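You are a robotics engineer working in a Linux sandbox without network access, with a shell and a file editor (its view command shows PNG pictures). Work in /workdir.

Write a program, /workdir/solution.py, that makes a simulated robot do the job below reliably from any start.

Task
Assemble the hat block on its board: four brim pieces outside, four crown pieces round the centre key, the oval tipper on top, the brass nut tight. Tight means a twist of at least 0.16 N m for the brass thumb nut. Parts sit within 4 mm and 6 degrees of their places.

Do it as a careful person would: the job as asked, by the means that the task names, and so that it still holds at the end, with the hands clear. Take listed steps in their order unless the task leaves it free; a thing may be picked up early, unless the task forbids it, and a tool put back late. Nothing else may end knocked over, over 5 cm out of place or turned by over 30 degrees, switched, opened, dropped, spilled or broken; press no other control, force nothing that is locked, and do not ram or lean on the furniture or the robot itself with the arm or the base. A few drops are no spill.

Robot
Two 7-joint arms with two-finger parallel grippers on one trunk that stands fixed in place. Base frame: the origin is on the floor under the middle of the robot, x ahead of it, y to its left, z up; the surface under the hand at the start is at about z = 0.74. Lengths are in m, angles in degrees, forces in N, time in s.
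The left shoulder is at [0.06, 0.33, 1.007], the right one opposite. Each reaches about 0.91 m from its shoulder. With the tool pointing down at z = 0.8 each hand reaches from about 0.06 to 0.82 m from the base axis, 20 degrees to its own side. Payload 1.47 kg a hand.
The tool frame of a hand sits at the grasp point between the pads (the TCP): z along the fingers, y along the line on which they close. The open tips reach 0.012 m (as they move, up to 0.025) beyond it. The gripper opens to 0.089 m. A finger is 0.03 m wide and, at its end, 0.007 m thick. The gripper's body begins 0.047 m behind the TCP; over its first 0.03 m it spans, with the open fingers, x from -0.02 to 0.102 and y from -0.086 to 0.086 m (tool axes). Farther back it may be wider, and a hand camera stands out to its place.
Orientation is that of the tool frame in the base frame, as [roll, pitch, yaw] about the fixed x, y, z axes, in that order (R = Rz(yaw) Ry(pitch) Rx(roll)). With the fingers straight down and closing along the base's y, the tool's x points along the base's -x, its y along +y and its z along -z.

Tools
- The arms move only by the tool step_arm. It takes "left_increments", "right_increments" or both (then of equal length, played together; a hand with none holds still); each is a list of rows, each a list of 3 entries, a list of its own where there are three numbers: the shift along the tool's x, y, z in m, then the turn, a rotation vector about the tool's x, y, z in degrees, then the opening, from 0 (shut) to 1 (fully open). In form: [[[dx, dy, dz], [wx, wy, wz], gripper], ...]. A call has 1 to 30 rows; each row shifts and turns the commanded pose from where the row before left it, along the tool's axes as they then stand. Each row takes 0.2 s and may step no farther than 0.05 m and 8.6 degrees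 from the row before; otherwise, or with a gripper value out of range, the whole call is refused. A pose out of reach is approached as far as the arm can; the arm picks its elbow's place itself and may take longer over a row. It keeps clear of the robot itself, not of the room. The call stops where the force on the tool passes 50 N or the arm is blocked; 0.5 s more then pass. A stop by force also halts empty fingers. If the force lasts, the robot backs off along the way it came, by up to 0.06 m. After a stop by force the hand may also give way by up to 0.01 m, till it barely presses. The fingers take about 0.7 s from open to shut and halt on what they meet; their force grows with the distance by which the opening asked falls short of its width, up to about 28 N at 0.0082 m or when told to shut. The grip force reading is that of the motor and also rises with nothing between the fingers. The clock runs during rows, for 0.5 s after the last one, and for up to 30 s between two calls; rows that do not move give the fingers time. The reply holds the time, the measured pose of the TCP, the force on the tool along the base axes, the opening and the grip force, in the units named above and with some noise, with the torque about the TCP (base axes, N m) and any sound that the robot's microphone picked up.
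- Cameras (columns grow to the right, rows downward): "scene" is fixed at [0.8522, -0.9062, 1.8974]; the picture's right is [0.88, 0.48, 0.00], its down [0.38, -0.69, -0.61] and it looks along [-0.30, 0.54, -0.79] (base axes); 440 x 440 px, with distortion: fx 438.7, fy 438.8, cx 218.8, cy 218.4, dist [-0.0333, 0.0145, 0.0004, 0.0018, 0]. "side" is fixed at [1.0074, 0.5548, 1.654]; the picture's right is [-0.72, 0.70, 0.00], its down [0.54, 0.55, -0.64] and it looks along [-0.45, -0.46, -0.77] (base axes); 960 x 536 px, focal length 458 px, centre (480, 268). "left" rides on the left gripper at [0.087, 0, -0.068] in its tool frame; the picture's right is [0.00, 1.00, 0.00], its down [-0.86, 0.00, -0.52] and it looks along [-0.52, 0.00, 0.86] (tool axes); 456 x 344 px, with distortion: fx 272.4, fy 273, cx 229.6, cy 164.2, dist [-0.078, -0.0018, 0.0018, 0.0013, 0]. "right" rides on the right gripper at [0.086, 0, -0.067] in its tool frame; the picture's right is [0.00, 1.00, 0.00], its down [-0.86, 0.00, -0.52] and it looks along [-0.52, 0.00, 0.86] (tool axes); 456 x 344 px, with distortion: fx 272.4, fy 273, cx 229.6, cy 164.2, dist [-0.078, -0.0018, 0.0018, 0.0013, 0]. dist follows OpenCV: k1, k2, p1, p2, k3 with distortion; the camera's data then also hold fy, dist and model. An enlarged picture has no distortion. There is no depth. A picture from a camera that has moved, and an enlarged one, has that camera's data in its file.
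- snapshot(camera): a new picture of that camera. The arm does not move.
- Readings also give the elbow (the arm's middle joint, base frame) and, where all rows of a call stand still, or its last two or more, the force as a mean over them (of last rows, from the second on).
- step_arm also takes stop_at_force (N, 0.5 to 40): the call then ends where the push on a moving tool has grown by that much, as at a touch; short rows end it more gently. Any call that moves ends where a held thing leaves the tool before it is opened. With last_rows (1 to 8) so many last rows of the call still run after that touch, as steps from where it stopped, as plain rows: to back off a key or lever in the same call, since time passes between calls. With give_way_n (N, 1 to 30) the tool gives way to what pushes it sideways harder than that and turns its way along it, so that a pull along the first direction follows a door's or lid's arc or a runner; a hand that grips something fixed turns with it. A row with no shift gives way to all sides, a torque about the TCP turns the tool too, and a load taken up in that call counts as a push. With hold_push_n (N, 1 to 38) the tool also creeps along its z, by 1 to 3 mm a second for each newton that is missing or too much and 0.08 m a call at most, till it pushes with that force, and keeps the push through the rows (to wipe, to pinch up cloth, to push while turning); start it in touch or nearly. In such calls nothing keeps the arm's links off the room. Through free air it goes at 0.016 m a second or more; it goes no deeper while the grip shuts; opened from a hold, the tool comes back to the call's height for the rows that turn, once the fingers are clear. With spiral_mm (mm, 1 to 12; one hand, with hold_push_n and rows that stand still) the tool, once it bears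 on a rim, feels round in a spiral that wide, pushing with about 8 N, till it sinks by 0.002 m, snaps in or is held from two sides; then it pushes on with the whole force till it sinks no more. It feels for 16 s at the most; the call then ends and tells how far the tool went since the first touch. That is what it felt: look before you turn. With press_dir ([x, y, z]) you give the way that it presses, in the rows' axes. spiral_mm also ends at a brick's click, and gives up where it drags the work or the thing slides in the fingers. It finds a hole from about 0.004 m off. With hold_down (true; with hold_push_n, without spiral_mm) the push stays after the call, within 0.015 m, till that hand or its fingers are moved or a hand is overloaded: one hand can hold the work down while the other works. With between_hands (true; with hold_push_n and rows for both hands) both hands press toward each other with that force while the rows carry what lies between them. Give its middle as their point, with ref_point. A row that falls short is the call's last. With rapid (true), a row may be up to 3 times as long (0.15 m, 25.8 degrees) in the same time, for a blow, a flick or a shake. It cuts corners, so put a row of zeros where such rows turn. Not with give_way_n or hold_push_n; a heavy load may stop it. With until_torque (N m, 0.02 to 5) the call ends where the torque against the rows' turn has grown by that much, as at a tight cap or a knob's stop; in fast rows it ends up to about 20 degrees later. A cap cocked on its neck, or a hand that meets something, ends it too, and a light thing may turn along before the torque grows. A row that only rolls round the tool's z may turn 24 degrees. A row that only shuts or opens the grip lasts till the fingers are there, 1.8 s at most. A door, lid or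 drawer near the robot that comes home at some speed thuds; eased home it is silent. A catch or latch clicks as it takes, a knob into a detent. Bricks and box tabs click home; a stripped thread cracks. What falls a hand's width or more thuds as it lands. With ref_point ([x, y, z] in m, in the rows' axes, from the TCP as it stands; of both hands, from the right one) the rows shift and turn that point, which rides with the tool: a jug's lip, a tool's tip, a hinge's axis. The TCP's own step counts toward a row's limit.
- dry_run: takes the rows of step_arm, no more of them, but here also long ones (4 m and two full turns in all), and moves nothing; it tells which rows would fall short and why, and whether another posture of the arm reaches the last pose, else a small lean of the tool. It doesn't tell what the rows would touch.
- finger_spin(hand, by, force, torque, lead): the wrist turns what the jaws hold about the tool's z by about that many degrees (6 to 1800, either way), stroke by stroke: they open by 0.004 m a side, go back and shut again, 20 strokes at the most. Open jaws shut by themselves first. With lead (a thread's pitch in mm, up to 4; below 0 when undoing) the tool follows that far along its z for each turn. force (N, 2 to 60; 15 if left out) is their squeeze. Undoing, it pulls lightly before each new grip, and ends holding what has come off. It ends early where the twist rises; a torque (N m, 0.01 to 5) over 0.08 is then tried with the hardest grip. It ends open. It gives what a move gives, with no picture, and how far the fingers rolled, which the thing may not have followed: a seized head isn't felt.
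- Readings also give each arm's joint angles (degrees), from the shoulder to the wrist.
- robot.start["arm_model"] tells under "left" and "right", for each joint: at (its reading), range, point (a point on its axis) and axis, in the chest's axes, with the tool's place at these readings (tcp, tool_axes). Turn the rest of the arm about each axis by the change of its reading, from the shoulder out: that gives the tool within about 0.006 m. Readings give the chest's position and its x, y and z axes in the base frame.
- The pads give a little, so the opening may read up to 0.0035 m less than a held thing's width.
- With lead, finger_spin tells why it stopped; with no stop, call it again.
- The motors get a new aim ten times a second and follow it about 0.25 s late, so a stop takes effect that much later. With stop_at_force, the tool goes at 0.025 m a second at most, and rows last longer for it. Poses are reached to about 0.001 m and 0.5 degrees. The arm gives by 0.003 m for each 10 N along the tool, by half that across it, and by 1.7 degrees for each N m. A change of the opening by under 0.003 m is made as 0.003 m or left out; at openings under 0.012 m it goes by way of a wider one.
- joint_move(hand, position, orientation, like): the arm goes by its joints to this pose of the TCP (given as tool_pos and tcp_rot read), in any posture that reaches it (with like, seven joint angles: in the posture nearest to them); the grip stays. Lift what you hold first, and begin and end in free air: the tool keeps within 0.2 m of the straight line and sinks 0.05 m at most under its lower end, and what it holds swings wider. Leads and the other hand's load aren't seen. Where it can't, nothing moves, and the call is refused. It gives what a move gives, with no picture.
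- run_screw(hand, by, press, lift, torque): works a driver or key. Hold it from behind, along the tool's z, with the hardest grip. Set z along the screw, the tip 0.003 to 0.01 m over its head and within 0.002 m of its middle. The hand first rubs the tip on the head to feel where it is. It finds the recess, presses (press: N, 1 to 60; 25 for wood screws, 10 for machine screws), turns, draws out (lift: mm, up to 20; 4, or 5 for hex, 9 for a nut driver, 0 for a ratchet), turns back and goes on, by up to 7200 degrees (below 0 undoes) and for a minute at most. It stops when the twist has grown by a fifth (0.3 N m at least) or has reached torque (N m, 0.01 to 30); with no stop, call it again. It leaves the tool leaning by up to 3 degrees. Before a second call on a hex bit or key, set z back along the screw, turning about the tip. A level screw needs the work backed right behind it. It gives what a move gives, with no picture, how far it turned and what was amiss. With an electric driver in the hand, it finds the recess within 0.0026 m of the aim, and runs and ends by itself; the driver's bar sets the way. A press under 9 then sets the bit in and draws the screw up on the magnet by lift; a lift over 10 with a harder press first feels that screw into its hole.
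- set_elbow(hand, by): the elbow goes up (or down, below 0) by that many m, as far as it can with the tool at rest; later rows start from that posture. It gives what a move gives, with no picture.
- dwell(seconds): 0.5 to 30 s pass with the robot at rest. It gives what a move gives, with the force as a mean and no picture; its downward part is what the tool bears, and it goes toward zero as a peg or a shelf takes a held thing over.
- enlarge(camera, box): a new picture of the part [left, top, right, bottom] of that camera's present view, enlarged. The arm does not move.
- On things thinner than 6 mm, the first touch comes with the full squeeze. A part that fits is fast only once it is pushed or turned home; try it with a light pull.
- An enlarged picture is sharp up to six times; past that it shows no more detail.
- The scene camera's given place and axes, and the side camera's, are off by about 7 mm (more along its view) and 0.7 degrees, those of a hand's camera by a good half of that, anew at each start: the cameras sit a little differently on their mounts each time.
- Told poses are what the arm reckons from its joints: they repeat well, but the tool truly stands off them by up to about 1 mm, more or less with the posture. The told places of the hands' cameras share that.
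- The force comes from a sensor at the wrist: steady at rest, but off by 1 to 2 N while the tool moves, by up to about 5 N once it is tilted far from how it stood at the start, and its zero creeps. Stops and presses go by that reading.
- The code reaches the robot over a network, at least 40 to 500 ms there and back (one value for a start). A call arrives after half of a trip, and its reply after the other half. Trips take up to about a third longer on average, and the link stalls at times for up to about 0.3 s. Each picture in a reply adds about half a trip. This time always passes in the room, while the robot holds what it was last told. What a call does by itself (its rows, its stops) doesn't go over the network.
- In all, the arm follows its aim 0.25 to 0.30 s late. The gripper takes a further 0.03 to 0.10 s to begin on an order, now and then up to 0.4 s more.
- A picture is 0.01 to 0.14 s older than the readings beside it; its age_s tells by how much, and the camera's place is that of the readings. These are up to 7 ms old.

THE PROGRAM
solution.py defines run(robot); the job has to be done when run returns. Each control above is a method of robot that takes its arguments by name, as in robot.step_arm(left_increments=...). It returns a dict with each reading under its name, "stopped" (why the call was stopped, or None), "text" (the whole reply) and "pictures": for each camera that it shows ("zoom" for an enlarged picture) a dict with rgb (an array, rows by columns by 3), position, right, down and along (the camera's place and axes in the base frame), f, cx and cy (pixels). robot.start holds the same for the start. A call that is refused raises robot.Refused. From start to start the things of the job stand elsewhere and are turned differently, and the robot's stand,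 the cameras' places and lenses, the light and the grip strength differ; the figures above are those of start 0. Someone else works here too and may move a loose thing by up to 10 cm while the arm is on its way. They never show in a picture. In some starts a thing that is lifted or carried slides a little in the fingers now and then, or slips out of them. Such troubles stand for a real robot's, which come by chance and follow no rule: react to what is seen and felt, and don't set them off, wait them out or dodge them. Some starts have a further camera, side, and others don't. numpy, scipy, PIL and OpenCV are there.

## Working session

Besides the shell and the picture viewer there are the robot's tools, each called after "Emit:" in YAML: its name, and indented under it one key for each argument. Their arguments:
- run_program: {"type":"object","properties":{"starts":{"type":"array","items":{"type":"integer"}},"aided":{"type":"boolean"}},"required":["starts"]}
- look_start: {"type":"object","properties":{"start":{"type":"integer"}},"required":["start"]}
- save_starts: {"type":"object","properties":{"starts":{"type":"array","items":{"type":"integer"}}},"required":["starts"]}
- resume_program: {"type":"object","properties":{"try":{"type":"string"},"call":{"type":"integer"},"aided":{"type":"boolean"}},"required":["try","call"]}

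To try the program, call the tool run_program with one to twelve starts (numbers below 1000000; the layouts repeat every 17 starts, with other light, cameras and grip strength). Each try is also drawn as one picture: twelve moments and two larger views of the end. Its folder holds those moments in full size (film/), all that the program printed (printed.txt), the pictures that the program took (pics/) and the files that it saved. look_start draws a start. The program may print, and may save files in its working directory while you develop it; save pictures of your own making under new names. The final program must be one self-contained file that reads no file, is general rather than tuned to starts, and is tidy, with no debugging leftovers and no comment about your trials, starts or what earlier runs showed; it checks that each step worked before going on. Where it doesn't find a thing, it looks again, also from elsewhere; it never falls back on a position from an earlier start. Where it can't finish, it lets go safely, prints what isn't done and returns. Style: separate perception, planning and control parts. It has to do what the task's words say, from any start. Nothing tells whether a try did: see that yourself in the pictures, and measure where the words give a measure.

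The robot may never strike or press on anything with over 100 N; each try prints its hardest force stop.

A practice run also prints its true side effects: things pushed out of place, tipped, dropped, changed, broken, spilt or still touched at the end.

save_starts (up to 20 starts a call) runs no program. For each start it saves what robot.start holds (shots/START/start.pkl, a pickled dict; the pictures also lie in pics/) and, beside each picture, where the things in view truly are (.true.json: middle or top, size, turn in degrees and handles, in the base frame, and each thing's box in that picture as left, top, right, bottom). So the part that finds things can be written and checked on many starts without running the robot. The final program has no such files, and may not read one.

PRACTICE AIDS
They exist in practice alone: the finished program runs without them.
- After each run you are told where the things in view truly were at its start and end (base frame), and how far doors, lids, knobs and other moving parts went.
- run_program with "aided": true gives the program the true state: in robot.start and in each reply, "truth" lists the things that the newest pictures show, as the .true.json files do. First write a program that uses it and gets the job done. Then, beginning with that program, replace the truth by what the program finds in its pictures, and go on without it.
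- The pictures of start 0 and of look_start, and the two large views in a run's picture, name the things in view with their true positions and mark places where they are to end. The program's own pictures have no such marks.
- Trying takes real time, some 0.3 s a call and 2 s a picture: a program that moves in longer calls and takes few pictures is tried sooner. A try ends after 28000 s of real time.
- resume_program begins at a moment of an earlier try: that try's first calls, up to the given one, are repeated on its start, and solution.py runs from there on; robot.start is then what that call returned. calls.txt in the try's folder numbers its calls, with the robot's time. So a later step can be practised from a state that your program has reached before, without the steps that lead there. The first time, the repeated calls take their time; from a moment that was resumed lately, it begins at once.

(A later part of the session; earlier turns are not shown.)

```bash
cd /workdir; cat src/3_planning.py
```

```text
# ======================================================================================
# Planning
# ======================================================================================

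SHOULDERS = {"left": np.array([0.06, 0.33, 1.007]), "right": np.array([0.06, -0.33, 1.007])}
SIDES = {"left": 1, "right": -1}
UPPER_ARM, FOREARM, WRIST_OFFSET, TOOL_LENGTH = 0.2977, 0.3512, 0.076, 0.247
ARM_FOLDED = 0.15
TWIST_LIMIT = 150 * DEG
TRAVEL_Z = TABLE_Z + 0.18


def heading_of(hand, point):
    x, y = point[:2] - SHOULDERS[hand][:2]
    return np.arctan2(y, x)


def wrist_span(hand, pose):
    """The vector from the shoulder to the wrist, and how far the last joint is twisted."""
    axis = pose[:3, 2]
    flange = pose[:3, 3] - TOOL_LENGTH * axis - SHOULDERS[hand]
    out = flange - 0.15 * UP
    out = unit(out - (out @ axis) * axis)
    twist = np.arctan2(np.cross(pose[:3, 0], out) @ axis, out @ pose[:3, 0])
    return flange - WRIST_OFFSET * out, twist


def reach_to_spare(hand, pose):
    """How far a tool pose lies within the arm's reach; negative where it is out of it."""
    span, twist = wrist_span(hand, pose)
    if abs(twist) > TWIST_LIMIT:
        return -1.0
    return min(UPPER_ARM + FOREARM - np.linalg.norm(span), np.linalg.norm(span[:2]) - ARM_FOLDED + 0.04)


def pulled_in(hand, pose, spare=0.012):
    """The pose, moved level towards or away from the shoulder as far as it takes to be in reach."""
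    for _ in range(4):
        span = wrist_span(hand, pose)[0]
        longest = np.sqrt(max((UPPER_ARM + FOREARM - spare) ** 2 - span[2] ** 2, 0.04))
        length = np.linalg.norm(span[:2])
        pose = shifted(pose, unit(span * (1, 1, 0)) * (np.clip(length, ARM_FOLDED - 0.035, longest) - length))
    return pose


def posture(hand, pose):
    """Rough joint angles, in degrees, that reach a tool pose with the elbow up."""
    span, twist = wrist_span(hand, pose)
    length = np.clip(np.linalg.norm(span), 0.14, UPPER_ARM + FOREARM - 0.001)
    elbow = np.arccos((UPPER_ARM ** 2 + FOREARM ** 2 - length ** 2) / (2 * UPPER_ARM * FOREARM))
    lift = np.arccos((UPPER_ARM ** 2 + length ** 2 - FOREARM ** 2) / (2 * UPPER_ARM * length))
    shoulder = np.arctan2(np.hypot(*span[:2]), span[2]) - lift - 10.2 * DEG
    bend = 202.9 * DEG - elbow
    lean = np.arctan2(pose[:2, 2] @ unit(span[:2]), -pose[2, 2])
    heading = np.arctan2(span[1], span[0])
    side = SIDES[hand]
    return np.array([-side * heading, shoulder, 0, bend, 0, np.pi - shoulder - bend - lean, side * twist]) / DEG


def swing(hand, start, end, shares):
    """Poses on the way from start to end, round the shoulder and never through the last joint's stop."""
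    def polar(pose):
        yaw, tilt = split_turn(pose)
        heading = heading_of(hand, pose[:3, 3])
        radius = np.linalg.norm(pose[:2, 3] - SHOULDERS[hand][:2])
        return np.r_[radius, heading, pose[2, 3], wrap(yaw - heading), tilt]

    first, last = polar(start), polar(end)
    poses = []
    for radius, heading, z, twist, *tilt in first + np.outer(shares, last - first):
        x, y = SHOULDERS[hand][:2] + radius * np.array([np.cos(heading), np.sin(heading)])
        poses.append(tool_pose((x, y, z), heading + twist) @ make_pose(turn=tilt))
    return poses


def rise(hand, pose, load=None):
    """Poses from this one up to where the gripper, and a load given in its frame, pass over everything."""
    points = gripper_solid(0).vertices if load is None else np.r_[gripper_solid(0).vertices, load.corners]
    height = TRAVEL_Z - apply(pose, points)[:, 2].min()
    steps = np.linspace(0, height, int(height / 0.03) + 2)[1:] if height > 2 * MM else []
    return [pulled_in(hand, shifted(pose, step * UP), 0.005 + 0.05 * step) for step in steps]


def parking(hand):
    return tool_pose((0.27, 0.58 * SIDES[hand], 1.1), 50 * DEG * SIDES[hand])


def viewpoint(hand, target, distance, twist, pitch=CAMERA_LEAN):
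    """A tool pose from which the hand's camera looks at a point; at full pitch it looks straight down."""
    pose = tool_pose((0, 0, 0), heading_of(hand, np.asarray(target)) + twist, pitch)
    sight = apply(pose, CAMERA_SIGHT)
    return pulled_in(hand, shifted(pose, target - distance * sight - apply(pose, CAMERA_IN_TOOL)), 0.03)


def survey_views(hand, round_number=0):
    """Viewpoints that cover a hand's half of the table; each round has other ones."""
    side = SIDES[hand]
    stations = ((0.34, 0.47, 0.48, 65, 31), (0.62, 0.50, 0.48, -30, 31), (0.70, 0.25, 0.46, 25, 31),
                (0.48, 0.33, 0.38, 0, 31), (0.40, 0.10, 0.46, -70, 31), (0.44, 0.22, 0.42, -135, 5),
                (0.50, 0.28, 0.42, 125, 5))
    jitter = np.random.default_rng(round_number).uniform(-1, 1, (len(stations), 3)) * (round_number > 0)
    return [viewpoint(hand, (x + 0.08 * dx, side * (y + 0.1 * dy), TABLE_Z), distance,
                      side * np.clip(twist + 30 * turn, -135, 135) * DEG, pitch * DEG)
            for (x, y, distance, twist, pitch), (dx, dy, turn) in zip(stations, jitter)]


def views_around(hand, point):
    target = (point[0], point[1], TABLE_Z)
    return [viewpoint(hand, target, 0.46, twist * DEG, pitch * DEG) for twist, pitch in ((-50, 20), (0, 31), (50, 20))]


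def overview(hand, scene):
    """A viewpoint over the board that shows all of it."""
    target = scene.board.pose[:3, 3] + 0.025 * UP
    views = [viewpoint(hand, target, 0.36, twist * DEG, pitch * DEG) for pitch in (31, 22, 12) for twist in (0, 90, -90)]
    misses = [np.linalg.norm(np.cross(apply(inverse(view), target) - CAMERA_IN_TOOL, CAMERA_SIGHT)) for view in views]
    return views[np.argmin(np.maximum(misses, 0.02))]


def nearest_hand(point):
    return min(HANDS, key=lambda hand: np.linalg.norm(point[:2] - SHOULDERS[hand][:2]))


class Grip:
    """A way to hold a part: the tool's pose in the part's frame and the part's width there."""

    def __init__(self, pose, width, cost):
        self.pose, self.width, self.cost = pose, width, cost


def grip_sites(shape):
    """Where an upright part can be pinched: middle, closing direction, width, heights of tips and wall, cost."""
    if shape in (LONG_BRIM, SHORT_BRIM):
        a, b = (BRIM_INNER + BRIM_WIDTH / 2 - 0.5) * MM
        for off in (0, 8, -8, 16, -16, 22, -22):
            t = (off + (90 if shape is LONG_BRIM else 0)) * DEG
            middle = np.array([a * np.cos(t), b * np.sin(t)]) - shape.seat[:2]
            yield middle, np.arctan2(a * np.sin(t), b * np.cos(t)), 51 * MM, 9.7 * MM, 20 * MM, abs(off) / 16
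    elif shape is SHORT_CROWN:
        yield (-4 * MM, 0), np.pi / 2, 54 * MM, 60 * MM, 95 * MM, 0
    elif shape is LONG_CROWN:
        for x in (0, 13.8, -13.8):
            yield (x * MM, 2.9 * MM), np.pi / 2, 52.8 * MM, 45.5 * MM, 100 * MM, abs(x) / 40
    elif shape is KEY:
        yield (0, 0), np.pi / 2, 21.6 * MM, 102.8 * MM, 117 * MM, 0
        yield (0, 0), 0, 29.6 * MM, 102.8 * MM, 117 * MM, 0.2
    elif shape is TIPPER:
        yield (0, 0), np.pi / 2, 52 * MM, 3 * MM, 13 * MM, 0
    else:
        for closing in np.arange(0, np.pi, np.pi / 8):
            yield (0, 0), closing, 38.2 * MM, 4 * MM, 17.5 * MM, 0


def pinch(middle, closing, width, tips, wall, pitch, roll=0.0):
    """The tool pose whose pads reach down to the given height and bear on the wall about its middle."""
    pose = tool_pose((0, 0, 0), closing - np.pi / 2, pitch, roll)
    x, z = np.meshgrid(np.linspace(-PAD_HALF_WIDTH, PAD_HALF_WIDTH, 31), tip_reach(width) - np.arange(38) * MM)
    pad = apply(pose, np.c_[x.ravel(), np.zeros(x.size), z.ravel()])
    lift = tips + abs(np.sin(roll)) * (width / 2 + 8 * MM) - pad[:, 2].min()
    bearing = pad[pad[:, 2] <= pad[:, 2].min() + wall - tips].mean(axis=0)
    return shifted(pose, (middle[0] - bearing[0], middle[1] - bearing[1], lift))


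@lru_cache(maxsize=None)
def grips_for(shape, fetching):
    """Grips on an upright part, best first. For fetching it, the tool may also lean sideways."""
    grips, skin = [], gripper_solid(0.05).skin
    body = skin[skin[:, 2] < -0.045][::3]
    for middle, closing, width, tips, wall, cost in grip_sites(shape):
        pitches = (0,) if shape is NUT and not fetching else (0, 8, -8, 15, -15, 22, 30, 38)
        rolls = (0, 7, -7, 13, -13) if fetching else (0,)
        for flip, pitch, roll in itertools.product((0, np.pi), pitches, rolls):
            low = min(tips, 4 * MM) if roll and tips < 0.02 else tips
            pose = pinch(middle, closing + flip, width, low, wall, pitch * DEG, roll * DEG)
            if shape.distance(apply(pose, body)).min() > 2 * MM:
                grips.append(Grip(pose, width, cost + abs(pitch) / 20 + (pitch / 30) ** 2 + abs(roll) / 3))
    return sorted(grips, key=lambda grip: grip.cost)


def clearance(points, obstacles):
    return min([points[:, 2].min() - TABLE_Z] + [thing.distance(points) for thing in obstacles])


def passable(hand, tool, gap, obstacles, load, margin, straight):
    """Whether the gripper can stand at a pose, and leave it upwards, at first straight, with its load."""
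    if min(reach_to_spare(hand, shifted(tool, height * UP)) for height in (0, straight)) < 6 * MM:
        return False
    near = [thing for thing in obstacles if np.linalg.norm((thing.middle - tool[:3, 3])[:2]) < thing.shape.radius + 0.25]
    for pose in [tool, shifted(tool, 12 * MM * UP), *rise(hand, tool, load)]:
        points = apply(pose, gripper_solid(gap).skin)
        if points[:, 2].min() < TABLE_Z + 1.5 * MM or any(thing.distance(points) < margin for thing in near):
            return False
        aside = np.linalg.norm((pose - tool)[:2, 3]) > MM
        if aside and any(thing.distance(apply(pose, load.skin)) < 4 * MM for thing in near):
            return False
    return True


def opening_for(hand, thing, grip, obstacles):
    """The opening with which the fingers can come down on a part, or None if there is no way."""
    tool, load = thing.pose @ grip.pose, Thing(thing.shape, inverse(grip.pose))
    others = [other for other in obstacles if other is not thing]
    for spare in (11 * MM, 6 * MM):
        gap = grip.width + 2 * spare
        if passable(hand, tool, gap, others, load, 3 * MM, approach_height(thing.shape)):
            return gap
    return None


def approach_height(shape):
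    """How far above its grip the tool stands when the fingertips are just clear of the part."""
    return 0.055 if shape in (SHORT_CROWN, LONG_CROWN) else 0.04


def hover_height(shape):
    """How far above its seat a part is clear of all that it has to fit into."""
    return {KEY: SPINDLE_TOP - FLOOR + 6, TIPPER: 40, NUT: 22}.get(shape, 29) * MM


def way_in(shape, seat):
    """Poses that lead a part from its hovering place into its seat.

    Crown pieces end against the lip, which leaves the most room for the key. The long ones come down
    further out and close in on the short ones from the side, leaning outwards on their outer foot so
    that the gripper's body passes the spindle.
    """
    hover = hover_height(shape) / MM
    way = {LONG_CROWN: ((2.2, hover), (2.2, 10), (0, 9), (0, 3), (0.5, 2), (0.5, 0)),
           SHORT_CROWN: ((-0.4, hover), (-0.4, 12), (-0.4, 3), (0.9, 2), (0.9, 0)),
           KEY: ((0, hover), (0, hover - 14), (0, 106), (0, 92), (0, 50), (0, 8), (0, 0))
           }.get(shape, ((0, hover), (0, 11), (0, 0)))
    lean = turned(np.eye(4), (-3 * DEG * (shape is LONG_CROWN), 0, 0), (0, shape.high[1], 0))
    outward = unit(shape.seat * (1, 1, 0))
    return [seat @ make_pose((out * outward + height * UP) * MM) @ lean for out, height in way]


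RELEASE_SPARE = 2.5 * MM


def can_seat(hand, shape, grip, seat, scene):
    load = Thing(shape, inverse(grip.pose))
    obstacles = [*scene.assembly, *scene.loose, *scene.bystanders]
    tool = way_in(shape, seat)[-1] @ grip.pose
    if shape is NUT and abs(wrist_span(hand, tool)[1]) > 50 * DEG:
        return False
    return passable(hand, tool, grip.width + 2 * RELEASE_SPARE, obstacles, load, 0.7 * MM, hover_height(shape))


def strain(hand, pose):
    """A cost for working near the end of the arm's reach or of its last joint's range."""
    twist = abs(wrist_span(hand, pose)[1])
    return max(0, 1 - reach_to_spare(hand, pose) / 0.03) + 0.3 * (twist / TWIST_LIMIT) ** 4


class Move:
    """A plan to take a part with a hand and bring it to a goal: its seat, or a place on the table."""

    def __init__(self, hand, thing, grip, opening, goal, seating):
        self.hand, self.thing, self.grip, self.opening = hand, thing, grip, opening
        self.goal, self.seating = goal, seating


def plan_seating(scene, things, refused=()):
    """The best way to bring one of these parts straight to a seat, or None."""
    options = []
    for thing, hand in itertools.product(things, HANDS):
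        seats = scene.free_seats(thing.shape)
        for grip in grips_for(thing.shape, False):
            if reach_to_spare(hand, thing.pose @ grip.pose) > 0 and (hand, thing, grip) not in refused:
                cost = grip.cost + strain(hand, thing.pose @ grip.pose) + (hand != nearest_hand(thing.middle)) * 0.3
                options += [(cost + strain(hand, seat @ grip.pose), hand, thing, grip, seat) for seat in seats
                            if reach_to_spare(hand, seat @ grip.pose) > 0]
    for _, hand, thing, grip, seat in sorted(options, key=lambda option: option[0]):
        if can_seat(hand, thing.shape, grip, seat, scene):
            opening = opening_for(hand, thing, grip, scene.things)
            if opening:
                return Move(hand, thing, grip, opening, seat, True)
    return None


def free_places(scene, shape, near):
    """Points with room for a part, inside the area where things have stood, the nearest first."""
    area = ConvexHull(np.concatenate(scene.haunts)).equations
    spots = np.mgrid[0.25:0.8:0.03, -0.6:0.6:0.03].reshape(2, -1).T
    size = np.linalg.norm(shape.vertices[:, :2], axis=1).max()
    spots = spots[(spots @ area[:, :2].T + area[:, 2]).max(axis=1) < -0.6 * size]
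    for thing in scene.things:
        outline = ConvexHull(thing.corners[:, :2]).equations
        spots = spots[(spots @ outline[:, :2].T + outline[:, 2]).max(axis=1) > size + 0.015]
    return spots[np.argsort(np.linalg.norm(spots - near[:2], axis=1))]


def places_to_put(scene, hand, shape, grip, near):
    """Poses on the table at which the hand can put down a part that it holds with this grip."""
    load = Thing(shape, inverse(grip.pose))
    for spot in free_places(scene, shape, near)[:120:3]:
        for twist in (0, 45, -45, 90, -90, 130, -130):
            yaw = heading_of(hand, spot) + twist * DEG - split_turn(grip.pose)[0]
            place = flat_pose(*spot, TABLE_Z, yaw)
            if passable(hand, place @ grip.pose, grip.width + 0.014, scene.things, load, 3 * MM, 0.03):
                yield place


def plan_fetch(scene, thing, refused=()):
    """A way to bring a part to a place on the table from where it can go to its seat, or None."""
    rest = scene.without(thing)
    options = [(grip.cost + strain(hand, thing.pose @ grip.pose), hand, grip)
               for hand in HANDS for grip in grips_for(thing.shape, True)
               if reach_to_spare(hand, thing.pose @ grip.pose) > 0 and (hand, thing, grip) not in refused]
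    takes = ((hand, grip, opening_for(hand, thing, grip, scene.things))
             for _, hand, grip in sorted(options, key=lambda option: option[0]))
    for hand, grip, opening in itertools.islice((take for take in takes if take[2]), 3):
        for place in places_to_put(rest, hand, thing.shape, grip, (scene.board.middle + SHOULDERS[hand]) / 2):
            onward = plan_seating(rest, [Thing(thing.shape, place)])
            if onward:
                return Move(hand, thing, grip, opening, place, False)
    return None


def snug_pose(scene, shape, seat):
    """The seat, moved a little to where the part has most room between the lips and its neighbours."""
    if shape is TIPPER:
        key = next(thing.pose for thing in scene.mounted if thing.shape is KEY)
        return flat_pose(*key[:2, 3], seat[2, 3], yaw_of(seat) + wrap(2 * (yaw_of(key) - yaw_of(seat))) / 2)
    if shape in (KEY, NUT):
        return seat
    outline = shape.skin[shape.skin[:, 2] < 12 * MM] * (1, 1, 0) + 10 * MM * UP
    rim = shape.edges[(shape.edges[:, :2, 2] < 1e-6).all(axis=1), 0]
    peers = [thing for thing in scene.mounted if thing.shape.colour == shape.colour]

    def outside(points, a, b):
        x, y = points[:, 0] / MM, points[:, 1] / MM
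        return (np.hypot(x / a, y / b) - 1) / np.hypot(x / a ** 2, y / b ** 2) * np.hypot(x / a, y / b)

    def crowding(move):
        pose = seat @ flat_pose(move[0] * MM, move[1] * MM, 0, move[2] * DEG)
        points = apply(inverse(scene.board.pose) @ pose, rim)
        if shape.colour == "red":
            gaps = [-outside(points, 153.55, 137.55), outside(points, 101.55, 85.55)]
        else:
            gaps = [0.4 - outside(points, 98, 82)]
        gaps += [thing.shape.distance(apply(inverse(thing.pose) @ pose, outline)) / MM for thing in peers]
        return sum(np.exp(-2 * np.clip(np.sort(gap)[:12], -3, 3)).mean() for gap in gaps) + 0.02 * move @ move

    move = np.clip(minimize(crowding, np.zeros(3), method="Powell", options={"xtol": 0.03, "ftol": 1e-3}).x, -2, 2)
    return seat @ flat_pose(move[0] * MM, move[1] * MM, 0, move[2] * DEG)
```

```bash
cd /workdir; cat src/4_control.py src/5_job.py
```

```text
# ======================================================================================
# Control
# ======================================================================================

class Arm:
    """One arm with its gripper and its camera."""

    def __init__(self, rig, hand):
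        self.rig, self.robot, self.hand = rig, rig.robot, hand
        self.camera = Camera()
        self.opening = min(1.0, self.gap / FULL_GAP)
        self.load = None
        self.aim = self.pose

    @property
    def pose(self):
        turn = Rotation.from_euler("xyz", self.rig.readings[self.hand + "_tcp_rot"], degrees=True)
        return make_pose(self.rig.readings[self.hand + "_tool_pos"], turn.as_rotvec())

    @property
    def gap(self):
        return self.rig.readings[self.hand + "_finger_gap"]

    @property
    def force(self):
        return np.array(self.rig.readings[self.hand + "_wrist_force"])

    def held(self):
        """The load as a thing in the base frame, in a list; an empty list without one."""
        return [Thing(self.load.shape, self.pose @ self.load.pose)] if self.load else []

    def call(self, tool, **arguments):
        """Calls one of the robot's tools that move. Returns why it stopped, or None."""
        try:
            reply = getattr(self.robot, tool)(**arguments)
        except self.robot.Refused as refusal:
            raise Trouble(f"the robot refused a move ({refusal})") from None
        self.rig.readings.update(reply)
        self.aim = self.pose
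        if self.load and self.opening == 0 and self.gap < 0.012:
            self.load = None
            raise Trouble("the part left the fingers")
        return reply["stopped"]

    def step(self, poses, **options):
        """Steps through poses. The arm's aim is kept track of, as it is steadier than the pose reached."""
        steps = [inverse(first) @ second for first, second in zip([self.aim, *poses], poses)]
        rows = [[step[:3, 3].tolist(), (turn_between(np.eye(4), step) / DEG).tolist(), self.opening] for step in steps]
        trust = min(1.0, 0.4 + pose_gap(self.aim, poses[-1])[0] / 0.05)
        stopped = self.call("step_arm", **{self.hand + "_increments": rows}, **options)
        distance, angle = pose_gap(self.pose, poses[-1])
        if not stopped and distance < 3 * MM and angle < 0.8 * DEG:
            self.aim = trued(shifted(poses[-1], trust * (self.pose - poses[-1])[:3, 3]))
        return stopped

    def _rows_needed(self, target, stride, turn):
        path = swing(self.hand, self.aim, target, np.linspace(0, 1, 9))
        distance, angle = np.sum([pose_gap(first, second) for first, second in zip(path, path[1:])], axis=0)
        return max(1, int(np.ceil(max(distance / stride, angle / turn))))

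    def glide(self, target):
        """Moves through free air, starting and ending gently."""
        stride, turn = (0.02, 5 * DEG) if self.load else (0.03, 5.3 * DEG)
        legs = (self._rows_needed(target, stride, turn) + 27) // 28
        for end in swing(self.hand, self.aim, target, np.arange(1, legs + 1) / legs):
            shares = np.linspace(0, 1, min(self._rows_needed(end, stride, turn) + 1, 30) + 1)[1:]
            stopped = self.step(swing(self.hand, self.aim, end, shares ** 2 * (3 - 2 * shares)))
            if stopped:
                raise Trouble(f"a move was stopped ({stopped})")
        if pose_gap(self.pose, target)[0] > 0.012:
            raise Trouble("the hand fell short of its aim")

    def feel(self, target, stride=4 * MM, force=5.0):
        """Moves slowly until it gets there or touches something. Returns whether it touched."""
        legs = (self._rows_needed(target, stride, 2 * DEG) + 28) // 29
        for end in swing(self.hand, self.aim, target, np.arange(1, legs + 1) / legs):
            count = min(self._rows_needed(end, stride, 2 * DEG), 30)
            stopped = self.step(swing(self.hand, self.aim, end, np.arange(1, count + 1) / count), stop_at_force=force)
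            if stopped and "force" not in stopped:
                raise Trouble(f"a move was stopped ({stopped})")
            if stopped:
                return True
        return False

    def creep(self, target):
        """Moves slowly through a space that ought to be free."""
        if self.feel(target):
            raise Trouble("the hand touched something on its way")

    def wiggle(self):
        """Bears down lightly and feels round in a small spiral. Returns whether the load sank."""
        height = self.pose[2, 3]
        self.step([self.aim], hold_push_n=7, spiral_mm=3, press_dir=(-UP @ self.aim[:3, :3]).tolist())
        self.aim = self.pose
        return self.pose[2, 3] < height - 3 * MM

    def square_up(self, target):
        """Turns the tool as exactly as it goes; a small error is shaken off by turning away and back."""
        for _ in range(4):
            miss = turn_between(self.pose, target)
            if np.linalg.norm(miss) < 0.22 * DEG:
                return
            away = turned(target, -unit(miss) * 0.8 * DEG, target[:3, 3])
            self.step([away, away, target], stop_at_force=5)

    def toward(self, goal):
        """The tool's aim, shifted without turning so that the middle of the load's underside is at a goal's."""
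        lever = self.pose[:3, :3] @ self.load.pose[:3, 3]
        return shifted(self.aim, goal[:3, 3] - lever - self.aim[:3, 3])

    def jump(self, target):
        """Goes by the joints from one high pose to another, which also puts the elbow back up."""
        turn = Rotation.from_matrix(target[:3, :3]).as_euler("xyz", degrees=True)
        stopped = self.call("joint_move", hand=self.hand, position=target[:3, 3].tolist(), orientation=turn.tolist(),
                            like=posture(self.hand, target).tolist())
        if stopped:
            raise Trouble(f"a move was stopped ({stopped})")

    def ascend(self):
        """Rises to where the hand and its load pass over everything."""
        path = rise(self.hand, self.pose, self.load)
        straight = [pose for pose in path if np.linalg.norm((pose - self.pose)[:2, 3]) < MM]
        for pose in straight[-1:] + path[len(straight):][-1:]:
            self.glide(pose)

    def travel(self, target):
        """Goes over everything to a high pose, or to the high pose above a low one."""
        self.rig.make_room(self)
        self.ascend()
        above = ([target] + rise(self.hand, target, self.load))[-1]
        if self.load:
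            self.glide(above)
            return
        try:
            self.glide(pulled_in(self.hand, shifted(self.pose, max(0, 1.0 - self.pose[2, 3]) * UP)))
            self.jump(pulled_in(self.hand, shifted(above, max(0, 1.0 - above[2, 3]) * UP), 0.02))
        except Trouble:
            self.glide(above)

    def descend(self, target):
        """Comes down from above to a pose near other things."""
        path = rise(self.hand, target, self.load)
        straight = [pose for pose in path if np.linalg.norm((pose - target)[:2, 3]) < MM]
        for pose in path[-1:]:
            self.glide(pose)
        for pose in straight[-1:] if len(straight) < len(path) else []:
            self.creep(pose)
        self.creep(target)

    def set_gap(self, gap):
        self.opening = float(np.clip(gap / FULL_GAP, 0, 1))
        self.step([self.aim])

    def let_go(self, spare):
        self.load = None
        self.set_gap(self.gap + 2 * spare + 1.5 * MM)

    def look(self, detail=None):
        """A view from the hand's camera and, for points of detail, an enlarged one of them."""
        gripper = Thing(gripper_solid(self.gap), self.pose)
        views = [View(self.camera, self.robot.snapshot(camera=self.hand)["pictures"][self.hand], gripper)]
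        box = None if detail is None else views[0].box_round(detail)
        if box:
            views.append(View(self.camera, self.robot.enlarge(camera=self.hand, box=box)["pictures"]["zoom"], gripper))
        return views


class Rig:
    """The robot: its latest readings and its two arms, of which one works at a time."""

    def __init__(self, robot):
        self.robot, self.readings = robot, dict(robot.start)
        self.arms = {hand: Arm(self, hand) for hand in HANDS}

    def make_room(self, arm):
        for other in self.arms.values():
            if other is not arm:
                self.park(other)

    def park(self, arm):
        if pose_gap(arm.pose, parking(arm.hand))[0] > 0.03:
            arm.ascend()
            try:
                arm.jump(parking(arm.hand))
            except Trouble:
                arm.glide(parking(arm.hand))

    def tour(self, hand, viewpoints):
        """Pictures from as many of the viewpoints as the hand can get to."""
        arm, views = self.arms[hand], []
        for pose in viewpoints:
            try:
                arm.travel(pose)
            except Trouble as trouble:
                print(f"A viewpoint was left out: {trouble}.")
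            views += arm.look()
        return views


# ======================================================================================
# The job
# ======================================================================================

class Job:
    """Finds the parts and mounts them one by one, looking again whenever something is amiss."""

    def __init__(self, robot):
        self.rig, self.scene = Rig(robot), Scene()
        self.refused = set()
        self.rounds = 0
        self.tight = False

    def survey(self):
        views = [view for hand in HANDS for view in self.rig.tour(hand, survey_views(hand, self.rounds))]
        self.rounds += 1
        return views

    def get_bearings(self):
        """Calibrates the hands' cameras on the things on the table and finds those things."""
        views = self.survey()
        for arm in self.rig.arms.values():
            arm.camera.tint = table_tint([view for view in views if view.camera is arm.camera])
        plain = guess_things(views, [LONG_BRIM, LONG_BRIM, LONG_CROWN, LONG_CROWN, SHORT_BRIM, SHORT_BRIM])
        calibrate(views, plain, (12, 9, 6, 4, 3, 2))
        self.scene.update(views)
        calibrate(views, self.scene.things, (3, 2, 1.5, 1))

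    def search(self, arm=None, point=None):
        """Looks round a point and then, as long as something is missing, over the whole table."""
        held = arm.held() if arm else []
        if arm and self.scene.update(self.rig.tour(arm.hand, views_around(arm.hand, point)), held) \
                and set(self.scene.missing(held)) <= {HAT}:
            return
        for _ in range(3):
            if self.scene.update(self.survey(), held) and set(self.scene.missing(held)) <= {HAT}:
                return

    def next_shape(self):
        done = [thing.shape for thing in self.scene.mounted]
        return next((shape for shape in PARTS if done.count(shape) < PARTS.count(shape)), None)

    def plan(self, shape):
        things = [thing for thing in self.scene.loose if thing.shape is shape]
        if not things or not self.scene.board:
            raise Trouble(f"the {shape.name if self.scene.board else BOARD.name} was not found")
        move = plan_seating(self.scene, things, self.refused)
        for thing in things:
            move = move or plan_fetch(self.scene, thing, self.refused)
        if not move:
            raise Trouble(f"no way was found to take the {shape.name}")
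        return move

    def take(self, move):
        """Looks at the part from close by, grips it and lifts it off the table."""
        arm, thing, grip = self.rig.arms[move.hand], move.thing, move.grip
        above = shifted(thing.pose @ grip.pose, approach_height(thing.shape) * UP)
        arm.travel(above)
        arm.set_gap(FULL_GAP)
        arm.glide(([above] + rise(arm.hand, above))[-1])
        sure = self.scene.measure_loose(arm.look(), thing)
        if sure is not None and sure < LOOSE_SURE:
            raise Trouble(f"the {thing.shape.name} is not where it was")
        arm.set_gap(move.opening)
        arm.descend(shifted(thing.pose @ grip.pose, approach_height(thing.shape) * UP))
        if (self.scene.measure_loose(arm.look(), thing, spread=0.4) or 0) < LOOSE_SURE:
            raise Trouble(f"the {thing.shape.name} is not where it was")
        tool = thing.pose @ grip.pose
        arm.creep(shifted(tool, (approach_height(thing.shape) - 0.012) * UP))
        arm.creep(tool)
        arm.set_gap(0)
        if abs(arm.gap + 1.5 * MM - grip.width) > 5 * MM:
            arm.set_gap(move.opening)
            raise Trouble(f"the fingers did not close on the {thing.shape.name} as they should")
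        self.scene.loose.remove(thing)
        arm.load = Thing(thing.shape, inverse(arm.pose) @ thing.pose)
        arm.glide(shifted(arm.aim, 0.02 * UP))

    def check_load(self, arm, views):
        """Measures how the part lies in the fingers. Returns it as a thing in the base frame."""
        held, = arm.held()
        if measure_held(views, held, arm.pose) < 0.3:
            raise Trouble(f"the {held.shape.name} is not seen in the fingers")
        arm.load.pose = inverse(arm.pose) @ held.pose
        return held

    def aim(self, arm, goal):
        """Measures the part and the board from where the hand stands. Returns the tool's pose at the seat."""
        shape = arm.load.shape
        views = arm.look(np.r_[Thing(shape, goal).corners, arm.held()[0].corners])
        held = self.check_load(arm, views)
        if not self.scene.measure_assembly(views, [held]):
            return None
        seat = min(self.scene.seats(shape), key=lambda seat: sum(pose_gap(seat, goal)))
        return snug_pose(self.scene, shape, seat)

    def seat(self, move):
        """Carries the part in the hand to its seat and lowers it in."""
        arm, shape, goal = self.rig.arms[move.hand], move.thing.shape, move.goal
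        for attempt in range(4):
            arm.travel(way_in(shape, goal)[0] @ inverse(arm.load.pose))
            goal = self.aim(arm, goal)
            if goal is None:
                raise Trouble("the board is not where it was")
            arm.descend(way_in(shape, goal)[0] @ inverse(arm.load.pose))
            goal = self.aim(arm, goal)
            if goal is None:
                raise Trouble("the board is not where it was")
            hover, *way = way_in(shape, goal)
            arm.creep(shifted(hover, -2 * MM * UP) @ inverse(arm.load.pose))
            arm.square_up(shifted(hover, -2 * MM * UP) @ inverse(arm.load.pose))
            self.lower(arm, way)
            if shape is NUT:
                return self.screw_on(arm)
            held = self.check_load(arm, arm.look())
            if held.pose[2, 3] < way[-1][2, 3] + 2.5 * MM:
                arm.let_go(RELEASE_SPARE)
                self.scene.mounted.append(Thing(shape, flat_pose(*held.pose[:2, 3], goal[2, 3], yaw_of(held.pose))))
                arm.creep(shifted(arm.aim, approach_height(shape) * UP))
                self.inspect(arm)
                return
            arm.glide(arm.toward(hover))
        raise Trouble(f"the {shape.name} would not go into its seat")

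    def lower(self, arm, way):
        """Follows the way in until the part rests on something; a part that goes over a peg feels for it."""
        found = np.zeros(3)
        for pose in [*way[:-1], shifted(way[-1], -3 * MM * UP)]:
            pose = shifted(pose, found)
            if arm.toward(pose)[2, 3] > arm.pose[2, 3] or not arm.feel(arm.toward(pose), 1.5 * MM, 4):
                continue
            seated = arm.held()[0].pose[2, 3] < way[-1][2, 3] + 2.5 * MM
            if seated or arm.load.shape not in (KEY, TIPPER) or not arm.wiggle():
                return
            found += (arm.held()[0].pose - pose)[:3, 3] * (1, 1, 0)

    def inspect(self, arm):
        arm.travel(overview(arm.hand, self.scene))
        self.scene.measure_assembly(arm.look(self.scene.mounted[-1].corners), turn=1, newest=self.scene.mounted[-1])

    def screw_on(self, arm):
        arm.load = None
        for _ in range(9):
            stopped = arm.call("finger_spin", hand=arm.hand, by=480, force=15, torque=0.25, lead=1.25)
            arm.look()
            print(_true_rel().split()[-6:], [t for t in _S["truth"] if "nut" in t["name"]])
            if stopped:
                break
        arm.opening = arm.gap / FULL_GAP
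        arm.set_gap(0.05)
        self.scene.mounted.append(Thing(NUT, self.scene.seats(NUT)[0]))
        arm.creep(shifted(arm.pose, 0.04 * UP))
        arm.look()

    def put_down(self, arm, place):
        shape = arm.load.shape
        arm.travel(shifted(place @ inverse(arm.load.pose), 0.02 * UP))
        self.check_load(arm, arm.look())
        tool = place @ inverse(arm.load.pose)
        arm.descend(shifted(tool, 0.01 * UP))
        arm.feel(shifted(tool, -4 * MM * UP), 1.5 * MM, 4)
        self.scene.add(arm.held())
        self.scene.loose[-1].pose = place
        arm.let_go(6 * MM)
        arm.creep(shifted(arm.pose, approach_height(shape) * UP))

    def work(self):
        self.get_bearings()
        if set(self.scene.missing()) - {HAT}:
            self.search()
        troubles = 0
        while (shape := self.next_shape()) and troubles < 3:
            move = None
            try:
                move = self.plan(shape)
                self.take(move)
                if move.seating:
                    self.seat(move)
                else:
                    self.put_down(self.rig.arms[move.hand], move.goal)
            except Trouble as trouble:
                print(f"Trouble with the {shape.name}: {trouble}.")
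                troubles += 1
                arm = self.rig.arms[move.hand] if move else None
                if arm and arm.load:
                    return
                self.search(arm, move.thing.middle if move else None)
        for arm in self.rig.arms.values():
            self.rig.park(arm)


def run(robot):
    Job(robot).work()
```

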